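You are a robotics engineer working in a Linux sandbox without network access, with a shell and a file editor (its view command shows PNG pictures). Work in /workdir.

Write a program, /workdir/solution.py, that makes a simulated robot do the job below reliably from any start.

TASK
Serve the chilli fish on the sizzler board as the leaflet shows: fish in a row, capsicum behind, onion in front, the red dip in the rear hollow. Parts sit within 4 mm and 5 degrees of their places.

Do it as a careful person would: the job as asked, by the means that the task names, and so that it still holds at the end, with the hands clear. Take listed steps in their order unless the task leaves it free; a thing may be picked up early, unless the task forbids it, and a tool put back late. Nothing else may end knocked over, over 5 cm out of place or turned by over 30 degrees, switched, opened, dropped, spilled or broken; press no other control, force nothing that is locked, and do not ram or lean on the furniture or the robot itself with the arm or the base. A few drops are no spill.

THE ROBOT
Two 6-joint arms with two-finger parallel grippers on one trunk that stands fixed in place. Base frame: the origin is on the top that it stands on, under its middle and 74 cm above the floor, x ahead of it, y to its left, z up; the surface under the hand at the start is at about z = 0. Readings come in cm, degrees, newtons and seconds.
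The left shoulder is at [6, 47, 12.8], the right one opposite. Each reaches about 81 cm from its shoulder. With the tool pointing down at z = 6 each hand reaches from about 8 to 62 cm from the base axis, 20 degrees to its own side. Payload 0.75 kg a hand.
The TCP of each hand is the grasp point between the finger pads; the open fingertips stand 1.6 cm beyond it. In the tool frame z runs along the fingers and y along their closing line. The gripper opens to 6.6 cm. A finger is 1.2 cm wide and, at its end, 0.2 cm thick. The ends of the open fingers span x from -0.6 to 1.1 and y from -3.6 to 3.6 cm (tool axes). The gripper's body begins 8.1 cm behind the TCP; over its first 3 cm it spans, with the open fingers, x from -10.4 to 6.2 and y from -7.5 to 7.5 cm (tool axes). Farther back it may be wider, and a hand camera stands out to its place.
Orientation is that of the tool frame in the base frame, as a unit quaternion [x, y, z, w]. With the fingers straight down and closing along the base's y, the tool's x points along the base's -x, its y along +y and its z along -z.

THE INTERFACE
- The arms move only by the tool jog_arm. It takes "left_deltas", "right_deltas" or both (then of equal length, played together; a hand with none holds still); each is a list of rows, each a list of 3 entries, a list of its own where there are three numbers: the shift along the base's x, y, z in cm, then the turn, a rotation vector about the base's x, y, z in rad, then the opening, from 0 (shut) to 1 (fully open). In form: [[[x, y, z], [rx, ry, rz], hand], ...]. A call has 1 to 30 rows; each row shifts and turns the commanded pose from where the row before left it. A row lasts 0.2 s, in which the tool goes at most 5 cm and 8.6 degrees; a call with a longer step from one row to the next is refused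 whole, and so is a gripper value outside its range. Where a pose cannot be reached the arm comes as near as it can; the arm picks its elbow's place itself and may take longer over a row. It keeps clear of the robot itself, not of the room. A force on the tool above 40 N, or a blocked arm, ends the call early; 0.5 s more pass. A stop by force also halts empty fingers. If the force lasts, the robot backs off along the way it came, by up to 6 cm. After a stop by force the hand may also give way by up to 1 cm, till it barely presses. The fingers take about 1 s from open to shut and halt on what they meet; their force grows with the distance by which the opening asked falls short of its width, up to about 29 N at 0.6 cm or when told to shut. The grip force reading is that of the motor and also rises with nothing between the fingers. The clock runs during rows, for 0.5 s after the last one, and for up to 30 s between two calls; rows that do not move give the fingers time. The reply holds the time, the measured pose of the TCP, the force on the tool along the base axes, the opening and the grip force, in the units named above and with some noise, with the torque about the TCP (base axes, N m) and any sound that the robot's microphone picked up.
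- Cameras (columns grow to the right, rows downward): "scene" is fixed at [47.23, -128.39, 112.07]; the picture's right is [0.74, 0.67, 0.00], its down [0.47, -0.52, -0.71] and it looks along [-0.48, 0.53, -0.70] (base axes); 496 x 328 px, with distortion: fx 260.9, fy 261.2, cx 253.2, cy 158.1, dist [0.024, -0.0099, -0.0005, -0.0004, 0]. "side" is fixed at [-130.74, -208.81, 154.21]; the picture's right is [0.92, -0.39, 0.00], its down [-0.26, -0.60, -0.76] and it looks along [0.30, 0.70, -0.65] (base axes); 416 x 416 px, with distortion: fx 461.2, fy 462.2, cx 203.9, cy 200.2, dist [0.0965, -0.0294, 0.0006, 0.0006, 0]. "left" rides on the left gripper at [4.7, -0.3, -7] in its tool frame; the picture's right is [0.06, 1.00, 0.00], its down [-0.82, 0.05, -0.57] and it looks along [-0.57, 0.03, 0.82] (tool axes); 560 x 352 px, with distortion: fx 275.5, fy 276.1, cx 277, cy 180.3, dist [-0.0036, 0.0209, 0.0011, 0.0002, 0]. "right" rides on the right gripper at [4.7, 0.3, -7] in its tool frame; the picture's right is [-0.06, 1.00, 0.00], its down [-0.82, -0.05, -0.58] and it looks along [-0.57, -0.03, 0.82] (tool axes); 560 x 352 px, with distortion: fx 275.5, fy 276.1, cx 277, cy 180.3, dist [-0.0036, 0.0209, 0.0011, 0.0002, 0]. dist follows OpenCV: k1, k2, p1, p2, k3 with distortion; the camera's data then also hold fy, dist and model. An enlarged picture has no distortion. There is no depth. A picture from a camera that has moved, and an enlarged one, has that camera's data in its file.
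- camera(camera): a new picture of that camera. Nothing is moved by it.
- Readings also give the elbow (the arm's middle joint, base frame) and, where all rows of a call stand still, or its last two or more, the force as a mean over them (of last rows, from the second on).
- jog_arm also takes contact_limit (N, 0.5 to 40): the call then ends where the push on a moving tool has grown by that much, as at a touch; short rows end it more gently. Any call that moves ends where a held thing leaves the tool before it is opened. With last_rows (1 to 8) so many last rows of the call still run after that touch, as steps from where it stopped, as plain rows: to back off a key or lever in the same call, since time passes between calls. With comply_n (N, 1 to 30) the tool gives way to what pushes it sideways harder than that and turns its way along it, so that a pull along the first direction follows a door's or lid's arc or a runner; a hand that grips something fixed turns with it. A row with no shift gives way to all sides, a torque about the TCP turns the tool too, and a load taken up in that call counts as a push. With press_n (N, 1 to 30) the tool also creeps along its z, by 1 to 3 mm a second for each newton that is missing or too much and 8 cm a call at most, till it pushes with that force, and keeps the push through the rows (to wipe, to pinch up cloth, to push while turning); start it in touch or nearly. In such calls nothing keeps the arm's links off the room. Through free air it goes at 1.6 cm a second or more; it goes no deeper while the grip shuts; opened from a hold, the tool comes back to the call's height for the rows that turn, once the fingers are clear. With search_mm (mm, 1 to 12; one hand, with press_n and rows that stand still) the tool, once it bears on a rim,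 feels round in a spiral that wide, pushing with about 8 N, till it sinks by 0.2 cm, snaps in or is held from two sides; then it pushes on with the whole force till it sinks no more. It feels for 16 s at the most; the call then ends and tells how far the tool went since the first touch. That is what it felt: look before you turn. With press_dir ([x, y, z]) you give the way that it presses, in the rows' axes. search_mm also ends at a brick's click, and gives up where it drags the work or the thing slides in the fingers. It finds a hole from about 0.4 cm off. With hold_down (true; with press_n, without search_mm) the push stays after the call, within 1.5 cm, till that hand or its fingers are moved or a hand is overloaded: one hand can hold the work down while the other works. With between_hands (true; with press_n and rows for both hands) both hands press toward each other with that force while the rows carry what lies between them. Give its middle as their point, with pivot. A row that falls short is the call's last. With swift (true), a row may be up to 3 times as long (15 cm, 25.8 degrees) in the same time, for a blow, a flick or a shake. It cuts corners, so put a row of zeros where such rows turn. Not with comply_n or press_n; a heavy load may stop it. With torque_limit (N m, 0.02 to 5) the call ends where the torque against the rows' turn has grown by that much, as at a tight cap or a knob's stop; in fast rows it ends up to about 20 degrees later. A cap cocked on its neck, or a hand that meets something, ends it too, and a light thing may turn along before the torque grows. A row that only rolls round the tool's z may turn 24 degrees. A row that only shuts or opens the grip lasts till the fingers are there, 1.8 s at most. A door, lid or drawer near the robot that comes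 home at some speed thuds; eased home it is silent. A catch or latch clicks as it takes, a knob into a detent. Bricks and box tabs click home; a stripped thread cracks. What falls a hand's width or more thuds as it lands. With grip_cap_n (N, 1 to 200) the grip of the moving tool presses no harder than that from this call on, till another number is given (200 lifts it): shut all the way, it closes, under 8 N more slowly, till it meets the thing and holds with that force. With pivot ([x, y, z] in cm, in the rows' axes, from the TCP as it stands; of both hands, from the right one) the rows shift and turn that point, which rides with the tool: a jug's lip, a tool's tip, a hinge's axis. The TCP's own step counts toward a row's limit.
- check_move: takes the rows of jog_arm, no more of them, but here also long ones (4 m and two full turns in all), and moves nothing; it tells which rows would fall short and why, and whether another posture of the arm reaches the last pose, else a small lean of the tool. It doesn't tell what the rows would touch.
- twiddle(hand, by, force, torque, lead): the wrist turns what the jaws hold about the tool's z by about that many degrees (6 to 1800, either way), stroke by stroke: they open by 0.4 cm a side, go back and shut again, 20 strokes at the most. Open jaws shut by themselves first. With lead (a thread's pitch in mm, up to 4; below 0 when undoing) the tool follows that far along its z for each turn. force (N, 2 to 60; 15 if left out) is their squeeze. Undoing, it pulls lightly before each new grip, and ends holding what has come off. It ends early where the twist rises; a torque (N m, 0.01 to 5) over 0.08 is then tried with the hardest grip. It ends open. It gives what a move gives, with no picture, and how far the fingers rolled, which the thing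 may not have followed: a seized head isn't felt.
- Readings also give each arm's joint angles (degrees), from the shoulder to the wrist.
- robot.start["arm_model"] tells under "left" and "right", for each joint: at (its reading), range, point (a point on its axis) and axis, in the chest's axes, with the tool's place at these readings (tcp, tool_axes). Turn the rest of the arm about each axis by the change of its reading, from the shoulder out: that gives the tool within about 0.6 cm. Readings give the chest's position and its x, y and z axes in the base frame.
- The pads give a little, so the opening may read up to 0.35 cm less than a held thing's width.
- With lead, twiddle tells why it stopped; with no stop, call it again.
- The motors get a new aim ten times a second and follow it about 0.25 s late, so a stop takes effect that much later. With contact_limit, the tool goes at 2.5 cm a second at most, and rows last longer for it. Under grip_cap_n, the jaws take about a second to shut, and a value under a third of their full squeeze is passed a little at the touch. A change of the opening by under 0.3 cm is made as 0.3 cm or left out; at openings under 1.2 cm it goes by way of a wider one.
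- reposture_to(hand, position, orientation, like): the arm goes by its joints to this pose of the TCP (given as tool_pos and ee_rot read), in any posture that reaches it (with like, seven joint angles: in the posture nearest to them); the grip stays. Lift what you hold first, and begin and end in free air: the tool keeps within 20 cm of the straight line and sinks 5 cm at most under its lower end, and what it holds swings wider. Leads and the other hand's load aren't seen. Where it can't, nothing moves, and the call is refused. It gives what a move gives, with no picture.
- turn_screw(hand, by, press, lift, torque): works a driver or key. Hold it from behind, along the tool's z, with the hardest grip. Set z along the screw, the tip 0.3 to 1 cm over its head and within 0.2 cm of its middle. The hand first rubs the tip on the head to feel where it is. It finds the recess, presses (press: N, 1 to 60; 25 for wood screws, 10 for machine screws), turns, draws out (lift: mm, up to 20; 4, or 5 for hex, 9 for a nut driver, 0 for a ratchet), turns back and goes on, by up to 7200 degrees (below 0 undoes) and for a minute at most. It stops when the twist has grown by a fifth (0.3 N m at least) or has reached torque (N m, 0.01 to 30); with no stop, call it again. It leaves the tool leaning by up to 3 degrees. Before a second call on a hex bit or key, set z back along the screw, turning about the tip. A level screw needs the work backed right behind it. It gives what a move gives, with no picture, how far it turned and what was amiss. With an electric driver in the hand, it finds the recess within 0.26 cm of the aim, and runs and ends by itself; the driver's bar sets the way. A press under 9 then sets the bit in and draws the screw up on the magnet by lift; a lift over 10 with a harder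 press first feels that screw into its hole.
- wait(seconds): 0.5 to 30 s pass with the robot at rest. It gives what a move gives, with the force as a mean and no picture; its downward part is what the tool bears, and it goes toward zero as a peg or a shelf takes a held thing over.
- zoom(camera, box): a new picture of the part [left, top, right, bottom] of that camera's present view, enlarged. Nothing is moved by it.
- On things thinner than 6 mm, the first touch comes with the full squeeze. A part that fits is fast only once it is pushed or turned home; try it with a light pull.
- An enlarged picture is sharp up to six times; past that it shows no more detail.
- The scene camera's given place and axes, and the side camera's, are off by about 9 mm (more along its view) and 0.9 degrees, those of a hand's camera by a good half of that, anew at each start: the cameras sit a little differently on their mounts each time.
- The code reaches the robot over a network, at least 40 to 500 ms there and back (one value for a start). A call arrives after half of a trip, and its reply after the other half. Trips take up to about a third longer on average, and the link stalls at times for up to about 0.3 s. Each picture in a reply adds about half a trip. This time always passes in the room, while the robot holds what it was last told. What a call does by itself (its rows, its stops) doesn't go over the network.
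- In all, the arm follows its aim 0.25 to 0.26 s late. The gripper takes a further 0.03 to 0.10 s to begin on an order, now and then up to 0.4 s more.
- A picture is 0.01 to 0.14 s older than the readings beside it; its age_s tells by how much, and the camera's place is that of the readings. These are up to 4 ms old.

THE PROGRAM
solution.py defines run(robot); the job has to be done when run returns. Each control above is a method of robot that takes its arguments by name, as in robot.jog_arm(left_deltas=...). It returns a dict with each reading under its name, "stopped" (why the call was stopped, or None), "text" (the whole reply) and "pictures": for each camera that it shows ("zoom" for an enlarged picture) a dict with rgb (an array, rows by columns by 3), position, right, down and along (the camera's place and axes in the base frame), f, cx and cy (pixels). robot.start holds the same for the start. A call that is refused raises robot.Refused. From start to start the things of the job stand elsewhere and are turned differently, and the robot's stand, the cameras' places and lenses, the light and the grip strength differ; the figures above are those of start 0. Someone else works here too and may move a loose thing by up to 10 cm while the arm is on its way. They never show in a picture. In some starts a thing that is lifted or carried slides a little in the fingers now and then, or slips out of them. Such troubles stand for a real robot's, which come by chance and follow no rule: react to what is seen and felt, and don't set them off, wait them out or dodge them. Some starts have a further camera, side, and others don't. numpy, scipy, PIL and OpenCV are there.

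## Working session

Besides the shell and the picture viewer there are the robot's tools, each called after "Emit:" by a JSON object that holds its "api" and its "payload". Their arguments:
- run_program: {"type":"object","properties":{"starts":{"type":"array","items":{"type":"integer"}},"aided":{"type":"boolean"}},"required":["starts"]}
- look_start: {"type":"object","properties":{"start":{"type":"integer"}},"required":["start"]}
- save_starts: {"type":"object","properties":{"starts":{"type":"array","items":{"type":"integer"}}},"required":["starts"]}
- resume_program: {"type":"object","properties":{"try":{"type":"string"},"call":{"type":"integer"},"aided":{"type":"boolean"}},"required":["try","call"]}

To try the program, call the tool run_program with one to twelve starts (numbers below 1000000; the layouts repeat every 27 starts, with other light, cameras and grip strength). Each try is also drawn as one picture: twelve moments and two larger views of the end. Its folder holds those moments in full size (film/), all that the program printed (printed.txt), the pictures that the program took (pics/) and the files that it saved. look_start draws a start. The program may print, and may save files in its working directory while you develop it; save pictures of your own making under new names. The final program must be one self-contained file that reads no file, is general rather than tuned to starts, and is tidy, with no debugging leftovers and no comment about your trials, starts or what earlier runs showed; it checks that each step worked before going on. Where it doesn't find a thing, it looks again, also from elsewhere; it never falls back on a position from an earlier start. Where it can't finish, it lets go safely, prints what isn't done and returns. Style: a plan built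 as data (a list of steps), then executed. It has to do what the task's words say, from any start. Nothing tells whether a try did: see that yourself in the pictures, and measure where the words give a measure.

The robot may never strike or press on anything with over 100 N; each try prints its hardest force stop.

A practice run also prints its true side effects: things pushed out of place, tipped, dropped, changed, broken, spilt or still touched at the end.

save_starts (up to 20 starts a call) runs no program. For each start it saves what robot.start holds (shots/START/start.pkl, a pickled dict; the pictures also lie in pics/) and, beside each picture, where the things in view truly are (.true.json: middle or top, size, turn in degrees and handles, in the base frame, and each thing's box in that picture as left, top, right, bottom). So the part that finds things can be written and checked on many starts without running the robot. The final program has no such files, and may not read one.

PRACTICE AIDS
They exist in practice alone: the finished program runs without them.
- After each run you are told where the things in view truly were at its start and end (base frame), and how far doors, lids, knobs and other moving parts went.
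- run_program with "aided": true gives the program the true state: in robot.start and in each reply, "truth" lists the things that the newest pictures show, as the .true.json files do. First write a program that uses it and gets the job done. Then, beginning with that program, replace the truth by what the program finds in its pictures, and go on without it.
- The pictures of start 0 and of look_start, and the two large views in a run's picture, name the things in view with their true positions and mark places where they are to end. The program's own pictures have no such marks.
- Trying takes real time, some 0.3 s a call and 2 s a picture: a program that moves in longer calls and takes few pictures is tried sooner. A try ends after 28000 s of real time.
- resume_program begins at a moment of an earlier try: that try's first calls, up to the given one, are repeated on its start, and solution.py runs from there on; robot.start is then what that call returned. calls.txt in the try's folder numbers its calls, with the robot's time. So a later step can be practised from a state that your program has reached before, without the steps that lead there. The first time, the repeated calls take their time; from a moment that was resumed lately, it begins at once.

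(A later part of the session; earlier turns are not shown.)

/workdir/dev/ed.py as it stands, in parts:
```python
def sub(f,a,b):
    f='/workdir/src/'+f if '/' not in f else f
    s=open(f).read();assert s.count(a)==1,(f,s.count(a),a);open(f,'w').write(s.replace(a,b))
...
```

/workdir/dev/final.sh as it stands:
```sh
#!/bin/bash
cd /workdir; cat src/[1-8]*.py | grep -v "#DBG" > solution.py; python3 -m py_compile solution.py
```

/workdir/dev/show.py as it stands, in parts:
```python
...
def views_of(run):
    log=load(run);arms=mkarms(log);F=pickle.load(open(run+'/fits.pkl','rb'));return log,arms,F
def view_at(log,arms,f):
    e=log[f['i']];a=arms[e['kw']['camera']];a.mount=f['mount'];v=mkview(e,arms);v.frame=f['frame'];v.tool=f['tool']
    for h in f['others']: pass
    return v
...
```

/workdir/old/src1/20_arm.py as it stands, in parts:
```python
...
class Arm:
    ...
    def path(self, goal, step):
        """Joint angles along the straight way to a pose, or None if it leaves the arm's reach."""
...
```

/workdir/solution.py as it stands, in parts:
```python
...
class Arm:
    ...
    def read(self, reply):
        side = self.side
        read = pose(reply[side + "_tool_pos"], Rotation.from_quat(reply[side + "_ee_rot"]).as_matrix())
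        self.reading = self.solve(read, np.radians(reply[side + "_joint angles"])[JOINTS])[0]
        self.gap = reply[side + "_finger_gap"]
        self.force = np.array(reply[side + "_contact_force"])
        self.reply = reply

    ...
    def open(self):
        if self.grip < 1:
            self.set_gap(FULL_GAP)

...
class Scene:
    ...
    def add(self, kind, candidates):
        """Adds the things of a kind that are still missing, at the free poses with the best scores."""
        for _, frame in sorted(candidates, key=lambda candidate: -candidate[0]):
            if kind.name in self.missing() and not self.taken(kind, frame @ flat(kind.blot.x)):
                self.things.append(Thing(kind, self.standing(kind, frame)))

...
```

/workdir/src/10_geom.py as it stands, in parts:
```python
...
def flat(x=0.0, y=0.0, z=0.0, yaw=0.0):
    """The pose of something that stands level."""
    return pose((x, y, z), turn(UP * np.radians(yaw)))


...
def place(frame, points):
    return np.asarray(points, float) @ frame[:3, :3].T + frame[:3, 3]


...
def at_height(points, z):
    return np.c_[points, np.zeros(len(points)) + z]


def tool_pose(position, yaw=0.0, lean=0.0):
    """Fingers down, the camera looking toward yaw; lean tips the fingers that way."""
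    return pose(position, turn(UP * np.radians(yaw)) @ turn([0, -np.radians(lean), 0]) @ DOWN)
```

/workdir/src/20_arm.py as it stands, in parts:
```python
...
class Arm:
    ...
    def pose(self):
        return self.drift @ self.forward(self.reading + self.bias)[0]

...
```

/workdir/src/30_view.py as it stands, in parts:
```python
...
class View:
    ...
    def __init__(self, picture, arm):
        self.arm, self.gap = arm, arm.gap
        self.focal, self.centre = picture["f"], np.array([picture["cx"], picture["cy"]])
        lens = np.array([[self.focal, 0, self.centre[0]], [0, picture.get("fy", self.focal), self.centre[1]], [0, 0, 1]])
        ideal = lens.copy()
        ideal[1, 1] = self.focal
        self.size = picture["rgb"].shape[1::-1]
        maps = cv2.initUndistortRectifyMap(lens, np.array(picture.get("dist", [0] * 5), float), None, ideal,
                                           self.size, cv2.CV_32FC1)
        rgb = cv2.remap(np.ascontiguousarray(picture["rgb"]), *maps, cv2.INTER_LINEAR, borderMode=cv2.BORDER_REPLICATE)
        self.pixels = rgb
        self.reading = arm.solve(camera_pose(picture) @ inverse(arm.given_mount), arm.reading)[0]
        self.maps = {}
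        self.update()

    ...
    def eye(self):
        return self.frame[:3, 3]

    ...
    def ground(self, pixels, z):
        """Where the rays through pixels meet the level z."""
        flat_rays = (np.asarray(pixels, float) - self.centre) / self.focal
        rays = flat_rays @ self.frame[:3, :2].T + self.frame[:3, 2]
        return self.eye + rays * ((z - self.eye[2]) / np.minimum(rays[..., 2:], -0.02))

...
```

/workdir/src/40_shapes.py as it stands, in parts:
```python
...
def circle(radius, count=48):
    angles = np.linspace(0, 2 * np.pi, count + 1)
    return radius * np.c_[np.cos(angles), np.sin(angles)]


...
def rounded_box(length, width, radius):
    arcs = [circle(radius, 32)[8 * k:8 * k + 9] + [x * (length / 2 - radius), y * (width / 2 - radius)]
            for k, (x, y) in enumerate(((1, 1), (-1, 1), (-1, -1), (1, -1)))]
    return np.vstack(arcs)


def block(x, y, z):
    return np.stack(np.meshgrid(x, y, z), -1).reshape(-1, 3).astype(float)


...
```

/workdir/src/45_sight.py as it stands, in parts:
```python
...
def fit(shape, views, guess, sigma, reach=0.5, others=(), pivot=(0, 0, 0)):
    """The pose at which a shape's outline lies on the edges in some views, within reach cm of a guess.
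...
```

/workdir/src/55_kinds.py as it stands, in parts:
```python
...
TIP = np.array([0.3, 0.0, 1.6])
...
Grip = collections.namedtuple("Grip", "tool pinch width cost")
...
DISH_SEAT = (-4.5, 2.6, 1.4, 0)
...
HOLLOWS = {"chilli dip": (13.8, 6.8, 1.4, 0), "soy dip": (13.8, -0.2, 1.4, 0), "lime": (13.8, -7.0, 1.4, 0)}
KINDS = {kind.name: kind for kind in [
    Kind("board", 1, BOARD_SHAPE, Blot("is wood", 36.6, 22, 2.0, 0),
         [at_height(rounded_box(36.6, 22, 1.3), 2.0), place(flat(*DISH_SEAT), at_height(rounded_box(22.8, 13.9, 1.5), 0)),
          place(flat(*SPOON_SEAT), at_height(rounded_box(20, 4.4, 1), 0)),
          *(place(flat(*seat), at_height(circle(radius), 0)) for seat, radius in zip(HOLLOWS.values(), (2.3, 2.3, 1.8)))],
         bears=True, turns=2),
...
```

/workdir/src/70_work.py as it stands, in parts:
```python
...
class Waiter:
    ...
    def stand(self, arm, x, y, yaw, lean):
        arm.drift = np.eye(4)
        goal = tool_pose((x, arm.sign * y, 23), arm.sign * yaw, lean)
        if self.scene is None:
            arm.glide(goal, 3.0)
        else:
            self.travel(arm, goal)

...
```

```bash
cd /workdir; dev/final.sh; python3 - <<'E'
import ast,re
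s=open('solution.py').read();t=ast.parse(s)
names=set()
for n in ast.walk(t):
    if isinstance(n,(ast.FunctionDef,ast.ClassDef)): names.add(n.name)
for n in t.body:
    if isinstance(n,ast.Assign):
        for x in n.targets:
            if isinstance(x,ast.Name): names.add(x.id)
for n in sorted(names):
    c=len(re.findall(r'\b'+n+r'\b',s))
    if c<2 or (n in('ground',)): print(n,c)
E
grep -n "ground" solution.py; python3 -m pyflakes solution.py 2>&1 | head; awk 'length>120 && !/#DBG/ {print FILENAME": "FNR": "$0}' src/*.py
```

```text
ground 4
371:    def ground(self, pixels, z):
462:    ground = np.clip(np.percentile(purple[lit > 0.5], 75), -0.08, 0.05) if (lit > 0.5).sum() > 500 else 0.0
463:    flesh = ramp(purple - ground, 0.02, 0.12) * lit * ramp(-tones.yellow, -0.3, -0.2)
719:    """Its handle stands out on a pale ground. On the board its sides mirror the wood, and the bowl stands out."""
python3.13: No module named pyflakes
src/20_arm.py: 173:         self.slack = np.where((run * slack > 0.15) | (np.abs(run) > 1), np.sign(run), np.clip(slack - excess / band, -1, 1))
src/30_view.py: 28:         lens = np.array([[self.focal, 0, self.centre[0]], [0, picture.get("fy", self.focal), self.centre[1]], [0, 0, 1]])
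src/55_kinds.py: 23:         finger += [block(xs, [gap / 2 + 0.2 + 0.43 * rise], [TIP[2] - rise]), block(xs[::3], [gap / 2], [TIP[2] - rise])]
src/55_kinds.py: 44:             grips += [Grip(line @ tool_pose((0, 0, 0), side, lean) @ pose(-pad), pinch, width, price) for side in (0, 180)]
src/55_kinds.py: 161:          [at_height(rounded_box(36.6, 22, 1.3), 2.0), place(flat(*DISH_SEAT), at_height(rounded_box(22.8, 13.9, 1.5), 0)),
src/55_kinds.py: 163:           *(place(flat(*seat), at_height(circle(radius), 0)) for seat, radius in zip(HOLLOWS.values(), (2.3, 2.3, 1.8)))],
src/60_scene.py: 202:         """Corrects the arm's drift so that, round a spot, a bearer shows where it is known to stand. Gives the doubt."""
src/65_route.py: 34:         points = kind.hands[index][grips[chosen]] @ frames[chosen, :3, :3].transpose(0, 2, 1) + frames[chosen, None, :3, 3]
```

```bash
cd /workdir; cat > dev/e102.py <<'E'
from ed import *
sub('30_view.py','''    def ground(self, pixels, z):
        """Where the rays through pixels meet the level z."""
        flat_rays = (np.asarray(pixels, float) - self.centre) / self.focal
        rays = flat_rays @ self.frame[:3, :2].T + self.frame[:3, 2]
        return self.eye + rays * ((z - self.eye[2]) / np.minimum(rays[..., 2:], -0.02))

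''','')
sub('20_arm.py','''        self.slack = np.where((run * slack > 0.15) | (np.abs(run) > 1), np.sign(run), np.clip(slack - excess / band, -1, 1))
''','''        dragged = (run * slack > 0.15) | (np.abs(run) > 1)
        self.slack = np.where(dragged, np.sign(run), np.clip(slack - excess / band, -1, 1))
''')
sub('30_view.py','''        lens = np.array([[self.focal, 0, self.centre[0]], [0, picture.get("fy", self.focal), self.centre[1]], [0, 0, 1]])
        ideal = lens.copy()
        ideal[1, 1] = self.focal
''','''        lens, ideal = (np.array([[self.focal, 0, self.centre[0]], [0, fy, self.centre[1]], [0, 0, 1]])
                       for fy in (picture.get("fy", self.focal), self.focal))
''')
sub('30_view.py','''        rgb = cv2.remap(np.ascontiguousarray(picture["rgb"]), *maps, cv2.INTER_LINEAR, borderMode=cv2.BORDER_REPLICATE)
        self.pixels = rgb
''','''        rgb = np.ascontiguousarray(picture["rgb"])
        self.pixels = cv2.remap(rgb, *maps, cv2.INTER_LINEAR, borderMode=cv2.BORDER_REPLICATE)
''')
sub('55_kinds.py','''        finger += [block(xs, [gap / 2 + 0.2 + 0.43 * rise], [TIP[2] - rise]), block(xs[::3], [gap / 2], [TIP[2] - rise])]
''','''        zs = [TIP[2] - rise]
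        finger += [block(xs, [gap / 2 + 0.2 + 0.43 * rise], zs), block(xs[::3], [gap / 2], zs)]
''')
sub('55_kinds.py','''            grips += [Grip(line @ tool_pose((0, 0, 0), side, lean) @ pose(-pad), pinch, width, price) for side in (0, 180)]
''','''            for side in (0, 180):
                grips.append(Grip(line @ tool_pose((0, 0, 0), side, lean) @ pose(-pad), pinch, width, price))
''')
sub('55_kinds.py','''         [at_height(rounded_box(36.6, 22, 1.3), 2.0), place(flat(*DISH_SEAT), at_height(rounded_box(22.8, 13.9, 1.5), 0)),
''','''         [at_height(rounded_box(36.6, 22, 1.3), 2.0),
          place(flat(*DISH_SEAT), at_height(rounded_box(22.8, 13.9, 1.5), 0)),
''')
sub('55_kinds.py','''          *(place(flat(*seat), at_height(circle(radius), 0)) for seat, radius in zip(HOLLOWS.values(), (2.3, 2.3, 1.8)))],
''','''          *(place(flat(*seat), at_height(circle(1.8 if name == "lime" else 2.3), 0)) for name, seat in HOLLOWS.items())],
''')
sub('55_kinds.py','''          *(place(flat(*seat), at_height(circle(1.8 if name == "lime" else 2.3), 0)) for name, seat in HOLLOWS.items())],
''','''          *(place(flat(*seat), at_height(circle(radius), 0))
            for seat, radius in zip(HOLLOWS.values(), (2.3, 2.3, 1.8)))],
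''')
sub('60_scene.py','''"""Corrects the arm's drift so that, round a spot, a bearer shows where it is known to stand. Gives the doubt."""''','''"""Corrects the arm's drift so that, round a spot, a bearer shows where it stands. Gives the doubt."""''')
sub('65_route.py','''        points = kind.hands[index][grips[chosen]] @ frames[chosen, :3, :3].transpose(0, 2, 1) + frames[chosen, None, :3, 3]
''','''        hands = kind.hands[index][grips[chosen]]
        points = hands @ frames[chosen, :3, :3].transpose(0, 2, 1) + frames[chosen, None, :3, 3]
''')
E
PYTHONPATH=dev python3 dev/e102.py; awk 'length>120 && !/#DBG/ {print FILENAME": "FNR": "$0}' src/*.py; dev/mk2.sh; cd dev; cd ..; python3 - <<'E'
import sys;sys.path.insert(0,'dev')
from show import *
log,arms,F=views_of('runs/029_start47');v=view_at(log,arms,F[100]);print(v.pixels.shape,F[100]['kind'],fit(KINDS[F[100]['kind']].shape,[v],F[100]['guess'],F[100]['sigma'],F[100]['reach'],(),F[100]['pivot'])[1:],F[100]['found'][1:])
print([len(k.grips) for k in KINDS.values()])
E
```

```text
(352, 560, 3) board (np.float64(0.9581955685014736), np.int64(57), np.float64(0.07816755154784627)) (np.float64(0.9581955685014736), np.int64(57), np.float64(0.07816755154784627))
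[0, 0, 180, 14, 14, 90, 90, 336, 28, 126]
```

Emit:
{"api": "run_program", "payload": {"starts": [1082,1083,1085,1086,1091,1092,1095,1097,1099,1101,1102,1103]}}

```text
start 1082: the program ran to its end; ended at 1543 s after 846 calls; force stops 0; side effects: none; picture: runs/030_start1082/film.png
truly, at the start (base frame, cm): wooden sizzler board middle [35.6, 7.4, 1.0], turned -93.0 degrees; black sizzler dish middle [39.2, 48.6, 1.4], turned -3.0 degrees; glazed chilli fish piece middle [27.9, -22.9, 1.6], turned -8.0 degrees; glazed chilli fish piece middle [28.3, -29.3, 1.6], turned 17.0 degrees; glazed chilli fish piece middle [28.3, -35.9, 1.6], turned -18.0 degrees; glazed chilli fish piece middle [35.2, -22.9, 1.6], turned 12.0 degrees; glazed chilli fish piece middle [35.6, -29.4, 1.6], turned -3.0 degrees; capsicum chunk middle [41.9, -22.2, 1.3], turned -73.0 degrees; capsicum chunk middle [42.1, -28.7, 1.3], turned -98.0 degrees; red onion chunk middle [47.2, -25.6, 1.3], turned -106.0 degrees; red onion chunk middle [49.2, -30.6, 1.3], turned 2.0 degrees; glass of chilli dip middle [48.3, 36.6, 2.1], turned -93.0 degrees; glass of soy dip middle [39.3, 37.1, 2.1], turned -93.0 degrees; lime half middle [30.1, 37.6, 1.5], turned -93.0 degrees; black handled serving spoon middle [43.3, -37.5, 1.1], turned -178.0 degrees; white food tray middle [38.6, -29.8, 0.7], turned -88.0 degrees
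truly, at the end (base frame, cm): wooden sizzler board middle [35.6, 7.4, 1.0], turned -93.0 degrees; black sizzler dish middle [38.5, 11.7, 2.4], turned -93.0 degrees; glazed chilli fish piece middle [38.5, 15.8, 3.1], turned -4.0 degrees; glazed chilli fish piece middle [38.2, 7.7, 3.1], turned -4.0 degrees; glazed chilli fish piece middle [38.0, 3.5, 3.1], turned -4.0 degrees; glazed chilli fish piece middle [38.9, 19.9, 3.1], turned -3.0 degrees; glazed chilli fish piece middle [38.4, 11.8, 3.1], turned -4.0 degrees; capsicum chunk middle [42.7, 16.1, 2.8], turned -93.0 degrees; capsicum chunk middle [42.1, 7.0, 2.8], turned -94.0 degrees; red onion chunk middle [34.6, 16.4, 2.8], turned -94.0 degrees; red onion chunk middle [34.1, 7.6, 2.8], turned -94.0 degrees; glass of chilli dip middle [41.4, -6.7, 3.1], turned 32.0 degrees; glass of soy dip middle [34.4, -6.4, 3.1], turned -150.0 degrees; lime half middle [27.5, -6.0, 2.5], turned 45.0 degrees; black handled serving spoon middle [28.1, 12.5, 2.1], turned -94.0 degrees; grey serving tray middle [39.0, 45.0, 0.7], turned -93.0 degrees

start 1083: the program ran to its end; ended at 1750 s after 953 calls; force stops 0; side effects: none; picture: runs/030_start1083/film.png
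truly, at the start (base frame, cm): wooden sizzler board middle [36.2, 8.1, 1.0], turned -89.0 degrees; black sizzler dish middle [37.4, 48.6, 1.4], turned -4.0 degrees; glazed chilli fish piece middle [27.0, -18.3, 1.6], turned -10.0 degrees; glazed chilli fish piece middle [27.2, -24.7, 1.6], turned 15.0 degrees; glazed chilli fish piece middle [27.0, -31.3, 1.6], turned -20.0 degrees; glazed chilli fish piece middle [34.3, -16.8, 1.6], turned 33.0 degrees; glazed chilli fish piece middle [34.5, -25.0, 1.6], turned -5.0 degrees; capsicum chunk middle [41.0, -18.0, 1.3], turned -75.0 degrees; capsicum chunk middle [42.3, -27.2, 1.3], turned -147.0 degrees; red onion chunk middle [50.0, -17.6, 1.3], turned -81.0 degrees; red onion chunk middle [48.8, -25.0, 1.3], turned 90.0 degrees; glass of chilli dip middle [46.4, 36.5, 2.1], turned -94.0 degrees; glass of soy dip middle [37.4, 37.1, 2.1], turned -94.0 degrees; lime half middle [28.2, 37.7, 1.5], turned -94.0 degrees; black handled serving spoon middle [42.0, -33.3, 1.1], turned 180.0 degrees; white food tray middle [37.5, -25.5, 0.7], turned -90.0 degrees
truly, at the end (base frame, cm): wooden sizzler board middle [36.5, 8.0, 1.0], turned -89.0 degrees; black sizzler dish middle [39.1, 12.6, 2.4], turned -89.0 degrees; glazed chilli fish piece middle [39.0, 20.6, 3.1], turned 0.0 degrees; glazed chilli fish piece middle [39.0, 16.6, 3.1], turned 1.0 degrees; glazed chilli fish piece middle [39.2, 12.6, 3.1], turned 1.0 degrees; glazed chilli fish piece middle [39.2, 8.5, 3.1], turned 1.0 degrees; glazed chilli fish piece middle [39.2, 4.4, 3.1], turned 0.0 degrees; capsicum chunk middle [43.1, 17.3, 2.8], turned -88.0 degrees; capsicum chunk middle [43.1, 8.3, 2.8], turned -89.0 degrees; red onion chunk middle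 [34.9, 8.1, 2.8], turned -89.0 degrees; red onion chunk middle [34.9, 17.1, 2.8], turned -89.0 degrees; glass of chilli dip middle [43.6, -5.8, 3.1], turned 43.0 degrees; glass of soy dip middle [36.5, -6.0, 3.1], turned -12.0 degrees; lime half middle [29.6, -6.1, 2.5], turned 50.0 degrees; black handled serving spoon middle [28.7, 12.6, 2.1], turned -90.0 degrees; grey serving tray middle [37.2, 45.0, 0.7], turned -94.0 degrees

start 1085: the program ran to its end; ended at 1515 s after 826 calls; force stops 0; side effects: none; picture: runs/030_start1085/film.png
truly, at the start (base frame, cm): wooden sizzler board middle [36.1, 8.1, 1.0], turned -87.0 degrees; black sizzler dish middle [38.2, 49.4, 1.4], turned -10.0 degrees; glazed chilli fish piece middle [28.4, -21.1, 1.6], turned -11.0 degrees; glazed chilli fish piece middle [28.5, -27.5, 1.6], turned 14.0 degrees; glazed chilli fish piece middle [28.2, -34.1, 1.6], turned -21.0 degrees; glazed chilli fish piece middle [35.7, -21.4, 1.6], turned 9.0 degrees; glazed chilli fish piece middle [35.8, -27.9, 1.6], turned -6.0 degrees; capsicum chunk middle [42.4, -21.0, 1.3], turned -76.0 degrees; capsicum chunk middle [42.3, -27.5, 1.3], turned -101.0 degrees; red onion chunk middle [48.9, -21.1, 1.3], turned -76.0 degrees; red onion chunk middle [48.8, -27.6, 1.3], turned -101.0 degrees; glass of chilli dip middle [45.9, 36.5, 2.1], turned -100.0 degrees; glass of soy dip middle [37.1, 38.0, 2.1], turned -100.0 degrees; black handled serving spoon middle [43.2, -36.3, 1.1], turned 179.0 degrees; white food tray middle [38.8, -28.5, 0.7], turned -91.0 degrees; sizzler leaflet middle [63.5, 8.0, 13.3], turned -90.0 degrees
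truly, at the end (base frame, cm): wooden sizzler board middle [36.1, 8.1, 1.0], turned -86.0 degrees; black sizzler dish middle [38.3, 12.7, 2.4], turned -87.0 degrees; glazed chilli fish piece middle [38.2, 16.7, 3.1], turned 4.0 degrees; glazed chilli fish piece middle [38.6, 8.8, 3.1], turned 3.0 degrees; glazed chilli fish piece middle [39.0, 4.6, 3.1], turned 3.0 degrees; glazed chilli fish piece middle [37.9, 20.8, 3.1], turned 4.0 degrees; glazed chilli fish piece middle [38.2, 12.8, 3.1], turned 6.0 degrees; capsicum chunk middle [42.5, 8.4, 2.8], turned -87.0 degrees; red onion chunk middle [34.5, 8.1, 2.8], turned -86.0 degrees; glass of chilli dip middle [43.8, -5.4, 3.1], turned 34.0 degrees; glass of soy dip middle [36.8, -5.7, 3.1], turned -19.0 degrees; lime half middle [29.8, -6.3, 2.5], turned 49.0 degrees; black handled serving spoon middle [28.3, 12.5, 2.1], turned -87.0 degrees; grey serving tray middle [37.6, 45.9, 0.7], turned -100.0 degrees; yellow napkin middle [36.1, -51.0, 0.6], its own corners [[28.7, -50.8, 0.1], [18.4, -60.4, 0.2], [37.1, -44.7, 0.2], [55.5, -44.3, 0.9]], 54% lying open; white food tray middle [38.8, -28.5, 0.7], turned -91.0 degrees

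start 1086: the program ran to its end; ended at 1331 s after 738 calls; force stops 0; side effects: none; picture: runs/030_start1086/film.png
truly, at the start (base frame, cm): wooden sizzler board middle [31.6, -1.9, 1.0], turned -94.0 degrees; black sizzler dish middle [33.0, 36.9, 1.4], turned 1.0 degrees; glazed chilli fish piece middle [22.9, -30.6, 1.6], turned -9.0 degrees; glazed chilli fish piece middle [23.2, -37.0, 1.6], turned 16.0 degrees; glazed chilli fish piece middle [23.2, -43.6, 1.6], turned -19.0 degrees; glazed chilli fish piece middle [30.2, -30.6, 1.6], turned 11.0 degrees; glazed chilli fish piece middle [30.5, -37.1, 1.6], turned -4.0 degrees; capsicum chunk middle [36.9, -30.0, 1.3], turned -74.0 degrees; capsicum chunk middle [38.2, -36.5, 1.3], turned -168.0 degrees; red onion chunk middle [42.8, -29.3, 1.3], turned -122.0 degrees; red onion chunk middle [43.5, -36.4, 1.3], turned -99.0 degrees; glass of chilli dip middle [42.9, 25.5, 2.1], turned -89.0 degrees; glass of soy dip middle [33.9, 25.4, 2.1], turned -89.0 degrees; lime half middle [24.6, 25.3, 1.5], turned -89.0 degrees; black handled serving spoon middle [38.2, -45.3, 1.1], turned -179.0 degrees; grey serving tray middle [33.0, 33.3, 0.7], turned -89.0 degrees
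truly, at the end (base frame, cm): wooden sizzler board middle [31.6, -1.9, 1.0], turned -94.0 degrees; black sizzler dish middle [34.4, 2.4, 2.4], turned -94.0 degrees; glazed chilli fish piece middle [34.8, 6.6, 3.1], turned -4.0 degrees; glazed chilli fish piece middle [34.2, -1.5, 3.1], turned -4.0 degrees; glazed chilli fish piece middle [33.9, -5.7, 3.1], turned -5.0 degrees; glazed chilli fish piece middle [35.0, 10.6, 3.1], turned -4.0 degrees; glazed chilli fish piece middle [34.3, 2.5, 3.1], turned -5.0 degrees; capsicum chunk middle [38.8, 6.7, 2.8], turned -95.0 degrees; capsicum chunk middle [38.2, -2.3, 2.8], turned -95.0 degrees; red onion chunk middle [30.8, 7.3, 2.8], turned -94.0 degrees; red onion chunk middle [30.2, -1.7, 2.8], turned -95.0 degrees; glass of chilli dip middle [37.4, -16.3, 3.1], turned -156.0 degrees; glass of soy dip middle [30.3, -15.6, 3.1], turned -173.0 degrees; lime half middle [23.4, -15.3, 2.5], turned 1.0 degrees; black handled serving spoon middle [24.2, 3.3, 2.1], turned -94.0 degrees; white food tray middle [33.5, -37.6, 0.7], turned -89.0 degrees

start 1091: the program ran to its end; ended at 1918 s after 967 calls; force stops 0; side effects: none; picture: runs/030_start1091/film.png
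truly, at the start (base frame, cm): wooden sizzler board middle [35.4, 7.9, 1.0], turned -96.0 degrees; black sizzler dish middle [36.5, 48.4, 1.4], turned 7.0 degrees; glazed chilli fish piece middle [31.4, -17.1, 1.6], turned -167.0 degrees; glazed chilli fish piece middle [27.2, -24.7, 1.6], turned 15.0 degrees; glazed chilli fish piece middle [27.0, -31.3, 1.6], turned -20.0 degrees; glazed chilli fish piece middle [38.7, -16.4, 1.6], turned 127.0 degrees; glazed chilli fish piece middle [34.7, -26.6, 1.6], turned 94.0 degrees; capsicum chunk middle [45.0, -39.1, 0.9], turned -163.0 degrees; capsicum chunk middle [41.0, -24.5, 1.3], turned -100.0 degrees; red onion chunk middle [47.5, -18.0, 1.3], turned -75.0 degrees; red onion chunk middle [47.5, -24.5, 1.3], turned -100.0 degrees; glass of chilli dip middle [47.7, 38.2, 2.1], turned -83.0 degrees; glass of soy dip middle [38.8, 37.0, 2.1], turned -83.0 degrees; lime half middle [29.5, 35.9, 1.5], turned -83.0 degrees; black handled serving spoon middle [42.0, -33.3, 1.1], turned -180.0 degrees; white food tray middle [37.5, -25.5, 0.7], turned -90.0 degrees
truly, at the end (base frame, cm): wooden sizzler board middle [35.5, 7.8, 1.0], turned -96.0 degrees; black sizzler dish middle [38.5, 12.0, 2.4], turned -96.0 degrees; glazed chilli fish piece middle [39.3, 20.0, 3.1], turned -7.0 degrees; glazed chilli fish piece middle [38.8, 16.0, 3.1], turned -5.0 degrees; glazed chilli fish piece middle [37.8, 3.9, 3.1], turned -7.0 degrees; glazed chilli fish piece middle [38.5, 11.9, 3.1], turned -6.0 degrees; glazed chilli fish piece middle [38.1, 8.0, 3.1], turned -6.0 degrees; capsicum chunk middle [42.2, 7.1, 2.8], turned -96.0 degrees; capsicum chunk middle [43.1, 16.2, 2.8], turned -95.0 degrees; red onion chunk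 middle [35.1, 16.8, 2.8], turned -96.0 degrees; red onion chunk middle [34.1, 8.0, 2.8], turned -96.0 degrees; glass of chilli dip middle [40.9, -6.7, 3.1], turned -150.0 degrees; glass of soy dip middle [33.7, -5.9, 3.1], turned 55.0 degrees; lime half middle [27.1, -5.3, 2.5], turned 57.0 degrees; black handled serving spoon middle [28.3, 13.2, 2.1], turned -96.0 degrees; grey serving tray middle [37.0, 44.8, 0.7], turned -83.0 degrees

start 1092: the program ran to its end; ended at 1810 s after 1033 calls; force stops 0; side effects: none; picture: runs/030_start1092/film.png
truly, at the start (base frame, cm): wooden sizzler board middle [35.8, 9.0, 1.0], turned -87.0 degrees; black sizzler dish middle [39.7, 49.1, 1.4], turned -4.0 degrees; glazed chilli fish piece middle [26.6, -19.4, 1.6], turned -11.0 degrees; glazed chilli fish piece middle [26.8, -25.9, 1.6], turned 14.0 degrees; glazed chilli fish piece middle [26.8, -36.1, 1.6], turned 143.0 degrees; glazed chilli fish piece middle [33.9, -19.7, 1.6], turned 9.0 degrees; glazed chilli fish piece middle [34.1, -26.2, 1.6], turned -6.0 degrees; capsicum chunk middle [40.6, -19.3, 1.3], turned -76.0 degrees; capsicum chunk middle [40.6, -25.8, 1.3], turned -101.0 degrees; red onion chunk middle [49.7, -19.4, 1.3], turned -9.0 degrees; red onion chunk middle [46.5, -29.1, 1.3], turned 54.0 degrees; glass of chilli dip middle [48.6, 36.9, 2.1], turned -94.0 degrees; glass of soy dip middle [39.7, 37.5, 2.1], turned -94.0 degrees; lime half middle [30.4, 38.2, 1.5], turned -94.0 degrees; black handled serving spoon middle [41.5, -34.6, 1.1], turned 179.0 degrees; white food tray middle [37.1, -26.8, 0.7], turned -91.0 degrees
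truly, at the end (base frame, cm): wooden sizzler board middle [36.2, 8.9, 1.0], turned -87.0 degrees; black sizzler dish middle [38.6, 13.5, 2.4], turned -87.0 degrees; glazed chilli fish piece middle [38.8, 9.6, 3.1], turned 2.0 degrees; glazed chilli fish piece middle [39.1, 5.4, 3.1], turned 1.0 degrees; glazed chilli fish piece middle [38.6, 13.6, 3.1], turned 4.0 degrees; capsicum chunk middle [43.1, 9.3, 2.8], turned -87.0 degrees; red onion chunk middle [34.7, 8.9, 2.8], turned -86.0 degrees; glass of chilli dip middle [43.6, -4.6, 3.1], turned -149.0 degrees; glass of soy dip middle [36.7, -5.0, 3.1], turned -7.0 degrees; lime half middle [29.7, -5.4, 2.5], turned 58.0 degrees; black handled serving spoon middle [28.3, 13.3, 2.1], turned -87.0 degrees; yellow napkin middle [36.1, -51.0, 0.6], its own corners [[28.6, -50.8, 0.1], [18.4, -60.4, 0.2], [37.1, -44.8, 0.2], [55.5, -44.3, 0.9]], 54% lying open; grey serving tray middle [39.4, 45.5, 0.7], turned -94.0 degrees; white food tray middle [37.0, -26.8, 0.7], turned -91.0 degrees

start 1095: the program ran to its end; ended at 1378 s after 809 calls; force stops 0; side effects: none; picture: runs/030_start1095/film.png
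truly, at the start (base frame, cm): wooden sizzler board middle [35.6, 13.5, 1.0], turned -91.0 degrees; black sizzler dish middle [38.1, 54.9, 1.4], turned -3.0 degrees; glazed chilli fish piece middle [27.2, -16.0, 1.6], turned -12.0 degrees; glazed chilli fish piece middle [27.2, -22.4, 1.6], turned 13.0 degrees; glazed chilli fish piece middle [26.9, -29.0, 1.6], turned -22.0 degrees; glazed chilli fish piece middle [34.5, -16.4, 1.6], turned 8.0 degrees; glazed chilli fish piece middle [35.7, -22.2, 1.6], turned -106.0 degrees; capsicum chunk middle [40.2, -13.5, 1.3], turned -108.0 degrees; capsicum chunk middle [41.0, -22.6, 1.3], turned -102.0 degrees; red onion chunk middle [47.7, -16.3, 1.3], turned -77.0 degrees; red onion chunk middle [47.5, -22.8, 1.3], turned -102.0 degrees; glass of chilli dip middle [47.3, 42.9, 2.1], turned -93.0 degrees; glass of soy dip middle [38.3, 43.4, 2.1], turned -93.0 degrees; black handled serving spoon middle [41.8, -31.4, 1.1], turned 178.0 degrees; sizzler leaflet middle [62.7, 14.6, 13.3], turned -92.0 degrees; white food tray middle [37.5, -23.5, 0.7], turned -92.0 degrees
truly, at the end (base frame, cm): wooden sizzler board middle [35.6, 13.5, 1.0], turned -91.0 degrees; black sizzler dish middle [38.4, 17.8, 2.4], turned -91.0 degrees; glazed chilli fish piece middle [38.5, 26.1, 3.1], turned -3.0 degrees; glazed chilli fish piece middle [38.3, 13.7, 3.1], turned -2.0 degrees; glazed chilli fish piece middle [38.1, 9.7, 3.1], turned -1.0 degrees; glazed chilli fish piece middle [38.4, 22.1, 3.1], turned -1.0 degrees; glazed chilli fish piece middle [38.2, 17.9, 3.1], turned -1.0 degrees; capsicum chunk middle [42.3, 13.4, 2.8], turned -90.0 degrees; red onion chunk middle [34.1, 13.5, 2.8], turned -91.0 degrees; glass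 of chilli dip middle [42.2, -0.6, 3.1], turned 67.0 degrees; glass of soy dip middle [35.0, -0.4, 3.1], turned -9.0 degrees; lime half middle [28.1, -0.2, 2.5], turned 57.0 degrees; black handled serving spoon middle [27.7, 18.5, 2.1], turned -92.0 degrees; yellow napkin middle [36.1, -46.0, 0.6], its own corners [[28.7, -45.8, 0.1], [18.4, -55.4, 0.2], [37.1, -39.7, 0.2], [55.5, -39.3, 0.9]], 54% lying open; grey serving tray middle [38.0, 51.3, 0.7], turned -93.0 degrees; white food tray middle [37.3, -23.4, 0.7], turned -91.0 degrees

start 1097: the program ran to its end; ended at 1812 s after 856 calls; force stops 0; side effects: none; picture: runs/030_start1097/film.png
truly, at the start (base frame, cm): wooden sizzler board middle [35.3, 8.0, 1.0], turned -82.0 degrees; black sizzler dish middle [37.2, 48.5, 1.4], turned 6.0 degrees; glazed chilli fish piece middle [27.5, -20.8, 1.6], turned -7.0 degrees; glazed chilli fish piece middle [28.0, -27.2, 1.6], turned 18.0 degrees; glazed chilli fish piece middle [28.5, -36.5, 1.6], turned -72.0 degrees; glazed chilli fish piece middle [34.3, -18.7, 1.6], turned 114.0 degrees; glazed chilli fish piece middle [35.3, -27.1, 1.6], turned -2.0 degrees; capsicum chunk middle [41.4, -17.1, 1.3], turned -1.0 degrees; capsicum chunk middle [41.8, -26.3, 1.3], turned -97.0 degrees; red onion chunk middle [47.4, -17.5, 1.3], turned -74.0 degrees; red onion chunk middle [48.3, -26.0, 1.3], turned -97.0 degrees; glass of chilli dip middle [48.2, 38.1, 2.1], turned -84.0 degrees; glass of soy dip middle [39.3, 37.1, 2.1], turned -84.0 degrees; lime half middle [30.0, 36.1, 1.5], turned -84.0 degrees; black handled serving spoon middle [43.3, -35.0, 1.1], turned -177.0 degrees; white food tray middle [38.4, -27.5, 0.7], turned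 -87.0 degrees
truly, at the end (base frame, cm): wooden sizzler board middle [35.8, 7.9, 1.0], turned -83.0 degrees; black sizzler dish middle [37.7, 12.6, 2.4], turned -83.0 degrees; glazed chilli fish piece middle [36.7, 20.9, 3.1], turned 6.0 degrees; glazed chilli fish piece middle [38.3, 8.6, 3.1], turned 6.0 degrees; glazed chilli fish piece middle [38.6, 4.7, 3.1], turned 6.0 degrees; glazed chilli fish piece middle [37.6, 12.7, 3.1], turned 6.0 degrees; glazed chilli fish piece middle [37.3, 16.7, 3.1], turned 5.0 degrees; capsicum chunk middle [42.2, 8.7, 2.8], turned -84.0 degrees; red onion chunk middle [34.2, 7.7, 2.8], turned -84.0 degrees; glass of chilli dip middle [44.1, -5.1, 3.1], turned -132.0 degrees; glass of soy dip middle [37.1, -5.9, 3.1], turned 3.0 degrees; lime half middle [30.5, -6.7, 2.5], turned -124.0 degrees; black handled serving spoon middle [27.5, 11.7, 2.1], turned -83.0 degrees; grey serving tray middle [37.6, 44.9, 0.7], turned -84.0 degrees; yellow napkin middle [36.1, -51.0, 0.6], its own corners [[28.6, -50.8, 0.1], [18.4, -60.4, 0.2], [37.1, -44.8, 0.2], [55.5, -44.3, 0.9]], 54% lying open; white food tray middle [38.4, -27.5, 0.7], turned -87.0 degrees

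start 1099: the program ran to its end; ended at 1685 s after 816 calls; force stops 0; side effects: none; picture: runs/030_start1099/film.png
truly, at the start (base frame, cm): wooden sizzler board middle [34.8, 3.5, 1.0], turned -88.0 degrees; black sizzler dish middle [37.5, 40.1, 1.4], turned 0.0 degrees; glazed chilli fish piece middle [26.8, -20.6, 1.6], turned -54.0 degrees; glazed chilli fish piece middle [41.5, -22.9, 1.6], turned -63.0 degrees; glazed chilli fish piece middle [26.9, -35.4, 1.6], turned -19.0 degrees; glazed chilli fish piece middle [49.8, -29.6, 1.6], turned 107.0 degrees; glazed chilli fish piece middle [33.8, -30.4, 1.6], turned -31.0 degrees; capsicum chunk middle [36.2, -44.2, 0.9], turned 0.0 degrees; capsicum chunk middle [28.1, -44.2, 0.9], turned -7.0 degrees; red onion chunk middle [48.1, -20.6, 1.3], turned 41.0 degrees; red onion chunk middle [40.3, -29.5, 1.3], turned -168.0 degrees; glass of chilli dip middle [47.3, 28.6, 2.1], turned -90.0 degrees; glass of soy dip middle [38.3, 28.6, 2.1], turned -90.0 degrees; lime half middle [29.0, 28.6, 1.5], turned -90.0 degrees; black handled serving spoon middle [42.0, -37.2, 1.1], turned -179.0 degrees; white food tray middle [37.4, -29.5, 0.7], turned -89.0 degrees
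truly, at the end (base frame, cm): wooden sizzler board middle [34.8, 3.5, 1.0], turned -88.0 degrees; black sizzler dish middle [37.1, 8.0, 2.4], turned -87.0 degrees; glazed chilli fish piece middle [37.5, -0.1, 3.1], turned 2.0 degrees; glazed chilli fish piece middle [36.8, 16.1, 3.1], turned 3.0 degrees; glazed chilli fish piece middle [37.1, 8.1, 3.1], turned 2.0 degrees; glazed chilli fish piece middle [37.3, 4.1, 3.1], turned 2.0 degrees; glazed chilli fish piece middle [36.9, 12.2, 3.1], turned -1.0 degrees; capsicum chunk middle [41.1, 12.7, 2.8], turned -89.0 degrees; capsicum chunk middle [41.5, 3.8, 2.8], turned -88.0 degrees; red onion chunk middle [33.1, 3.4, 2.8], turned -87.0 degrees; red onion chunk middle [33.0, 12.3, 2.8], turned -88.0 degrees; glass of chilli dip middle [42.2, -10.1, 3.1], turned 69.0 degrees; glass of soy dip middle [35.0, -10.4, 3.1], turned 6.0 degrees; lime half middle [28.1, -10.7, 2.5], turned 33.0 degrees; black handled serving spoon middle [26.7, 8.1, 2.1], turned -88.0 degrees; grey serving tray middle [37.5, 36.5, 0.7], turned -90.0 degrees

start 1101: the program ran to its end; ended at 1820 s after 1058 calls; force stops 0; side effects: none; picture: runs/030_start1101/film.png
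truly, at the start (base frame, cm): wooden sizzler board middle [38.3, 3.0, 1.0], turned -88.0 degrees; black sizzler dish middle [36.5, 42.4, 1.4], turned -1.0 degrees; glazed chilli fish piece middle [27.0, -23.3, 1.6], turned -10.0 degrees; glazed chilli fish piece middle [32.5, -30.2, 1.6], turned -37.0 degrees; glazed chilli fish piece middle [28.5, -38.8, 1.6], turned 71.0 degrees; glazed chilli fish piece middle [34.3, -23.5, 1.6], turned 10.0 degrees; glazed chilli fish piece middle [48.7, -30.4, 1.6], turned 52.0 degrees; capsicum chunk middle [42.5, -25.4, 1.3], turned -39.0 degrees; capsicum chunk middle [39.7, -31.7, 1.3], turned 97.0 degrees; red onion chunk middle [49.7, -21.2, 1.3], turned 153.0 degrees; red onion chunk middle [43.3, -44.1, 0.9], turned -135.0 degrees; glass of chilli dip middle [46.2, 30.8, 2.1], turned -91.0 degrees; glass of soy dip middle [37.2, 30.9, 2.1], turned -91.0 degrees; lime half middle [27.9, 31.0, 1.5], turned -91.0 degrees; black handled serving spoon middle [42.0, -38.3, 1.1], turned -180.0 degrees; white food tray middle [37.5, -30.5, 0.7], turned -90.0 degrees
truly, at the end (base frame, cm): wooden sizzler board middle [38.3, 3.0, 1.0], turned -88.0 degrees; black sizzler dish middle [40.9, 7.4, 2.4], turned -88.0 degrees; glazed chilli fish piece middle [40.9, 11.6, 3.1], turned 2.0 degrees; glazed chilli fish piece middle [40.9, 3.2, 3.1], turned 1.0 degrees; glazed chilli fish piece middle [41.1, -0.7, 3.1], turned 1.0 degrees; glazed chilli fish piece middle [40.8, 15.5, 3.1], turned 0.0 degrees; glazed chilli fish piece middle [40.9, 7.5, 3.1], turned 0.0 degrees; capsicum chunk middle [45.0, 12.0, 2.8], turned -88.0 degrees; capsicum chunk middle [45.0, 3.2, 2.8], turned -89.0 degrees; red onion chunk middle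 [36.8, 11.9, 2.8], turned -89.0 degrees; red onion chunk middle [37.0, 3.0, 2.8], turned -89.0 degrees; glass of chilli dip middle [45.6, -10.6, 3.1], turned 94.0 degrees; glass of soy dip middle [38.6, -10.7, 3.1], turned 24.0 degrees; lime half middle [31.8, -11.1, 2.5], turned -149.0 degrees; black handled serving spoon middle [30.4, 7.6, 2.1], turned -88.0 degrees; grey serving tray middle [36.5, 38.8, 0.7], turned -91.0 degrees

start 1102: the program ran to its end; ended at 1808 s after 883 calls; force stops 0; side effects: none; picture: runs/030_start1102/film.png
truly, at the start (base frame, cm): wooden sizzler board middle [34.3, 8.2, 1.0], turned -92.0 degrees; black sizzler dish middle [37.5, 45.1, 1.4], turned 0.0 degrees; glazed chilli fish piece middle [26.5, -21.8, 1.6], turned -11.0 degrees; glazed chilli fish piece middle [26.5, -28.2, 1.6], turned 14.0 degrees; glazed chilli fish piece middle [27.3, -36.3, 1.6], turned -37.0 degrees; glazed chilli fish piece middle [33.8, -22.2, 1.6], turned 9.0 degrees; glazed chilli fish piece middle [33.8, -28.7, 1.6], turned -6.0 degrees; capsicum chunk middle [40.5, -21.8, 1.3], turned -76.0 degrees; capsicum chunk middle [41.5, -29.9, 1.3], turned 140.0 degrees; red onion chunk middle [47.0, -21.9, 1.3], turned -76.0 degrees; red onion chunk middle [46.8, -28.4, 1.3], turned -101.0 degrees; glass of chilli dip middle [47.3, 33.6, 2.1], turned -90.0 degrees; glass of soy dip middle [38.3, 33.6, 2.1], turned -90.0 degrees; lime half middle [29.0, 33.6, 1.5], turned -90.0 degrees; black handled serving spoon middle [41.2, -37.1, 1.1], turned 179.0 degrees; white food tray middle [36.8, -29.2, 0.7], turned -91.0 degrees
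truly, at the end (base frame, cm): wooden sizzler board middle [34.3, 8.1, 1.0], turned -92.0 degrees; black sizzler dish middle [37.1, 12.5, 2.5], turned -92.0 degrees; glazed chilli fish piece middle [37.2, 16.5, 3.2], turned -3.0 degrees; glazed chilli fish piece middle [36.9, 8.4, 3.2], turned -6.0 degrees; glazed chilli fish piece middle [36.8, 4.3, 3.2], turned -3.0 degrees; glazed chilli fish piece middle [37.3, 20.6, 3.2], turned -3.0 degrees; glazed chilli fish piece middle [37.1, 12.4, 3.2], turned -3.0 degrees; capsicum chunk middle [40.8, 7.8, 2.8], turned -94.0 degrees; red onion chunk middle [32.7, 8.1, 2.8], turned -93.0 degrees; glass of chilli dip middle [40.6, -6.0, 3.1], turned 30.0 degrees; glass of soy dip middle [33.5, -5.7, 3.1], turned -8.0 degrees; lime half middle [26.9, -5.6, 2.5], turned -145.0 degrees; black handled serving spoon middle [26.6, 13.2, 2.1], turned -91.0 degrees; grey serving tray middle [37.5, 41.5, 0.7], turned -90.0 degrees; yellow napkin middle [36.1, -51.0, 0.6], its own corners [[28.7, -50.8, 0.1], [18.4, -60.4, 0.2], [37.1, -44.7, 0.2], [55.5, -44.3, 0.9]], 54% lying open; white food tray middle [36.8, -29.2, 0.7], turned -91.0 degrees

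start 1103: the program ran to its end; ended at 1434 s after 819 calls; force stops 0; side effects: none; picture: runs/030_start1103/film.png
truly, at the start (base frame, cm): wooden sizzler board middle [35.0, 3.7, 1.0], turned -95.0 degrees; black sizzler dish middle [38.2, 42.5, 1.4], turned 2.0 degrees; glazed chilli fish piece middle [27.2, -29.7, 1.6], turned 15.0 degrees; glazed chilli fish piece middle [26.9, -40.0, 1.6], turned -174.0 degrees; glazed chilli fish piece middle [34.5, -22.8, 1.6], turned 126.0 degrees; glazed chilli fish piece middle [36.9, -29.6, 1.6], turned 156.0 degrees; capsicum chunk middle [41.0, -23.0, 1.3], turned -75.0 degrees; capsicum chunk middle [49.2, -33.1, 1.3], turned 82.0 degrees; red onion chunk middle [49.8, -21.0, 1.3], turned 158.0 degrees; red onion chunk middle [46.4, -26.9, 1.3], turned -94.0 degrees; glass of chilli dip middle [48.3, 31.4, 2.1], turned -88.0 degrees; glass of soy dip middle [39.3, 31.1, 2.1], turned -88.0 degrees; lime half middle [30.0, 30.8, 1.5], turned -88.0 degrees; black handled serving spoon middle [42.0, -38.3, 1.1], turned 180.0 degrees; white food tray middle [37.5, -30.5, 0.7], turned -90.0 degrees; sizzler leaflet middle [63.5, 3.0, 13.3], turned -90.0 degrees
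truly, at the end (base frame, cm): wooden sizzler board middle [35.0, 3.7, 1.0], turned -95.0 degrees; black sizzler dish middle [38.0, 7.8, 2.4], turned -94.0 degrees; glazed chilli fish piece middle [38.5, 15.9, 3.1], turned -6.0 degrees; glazed chilli fish piece middle [37.7, 3.9, 3.1], turned -5.0 degrees; glazed chilli fish piece middle [37.4, 0.0, 3.1], turned -5.0 degrees; glazed chilli fish piece middle [38.4, 12.1, 3.1], turned -5.0 degrees; glazed chilli fish piece middle [38.1, 8.0, 3.1], turned -5.0 degrees; capsicum chunk middle [42.5, 12.0, 2.8], turned -96.0 degrees; capsicum chunk middle [41.6, 3.2, 2.8], turned -95.0 degrees; red onion chunk middle [33.7, 3.6, 2.8], turned -95.0 degrees; red onion chunk middle [34.3, 12.6, 2.8], turned -95.0 degrees; glass of chilli dip middle [40.7, -10.5, 3.1], turned -150.0 degrees; glass of soy dip middle [33.7, -10.1, 3.1], turned -146.0 degrees; lime half middle [26.8, -9.7, 2.5], turned 24.0 degrees; black handled serving spoon middle [27.9, 9.1, 2.1], turned -95.0 degrees; grey serving tray middle [38.3, 38.9, 0.7], turned -88.0 degrees
```

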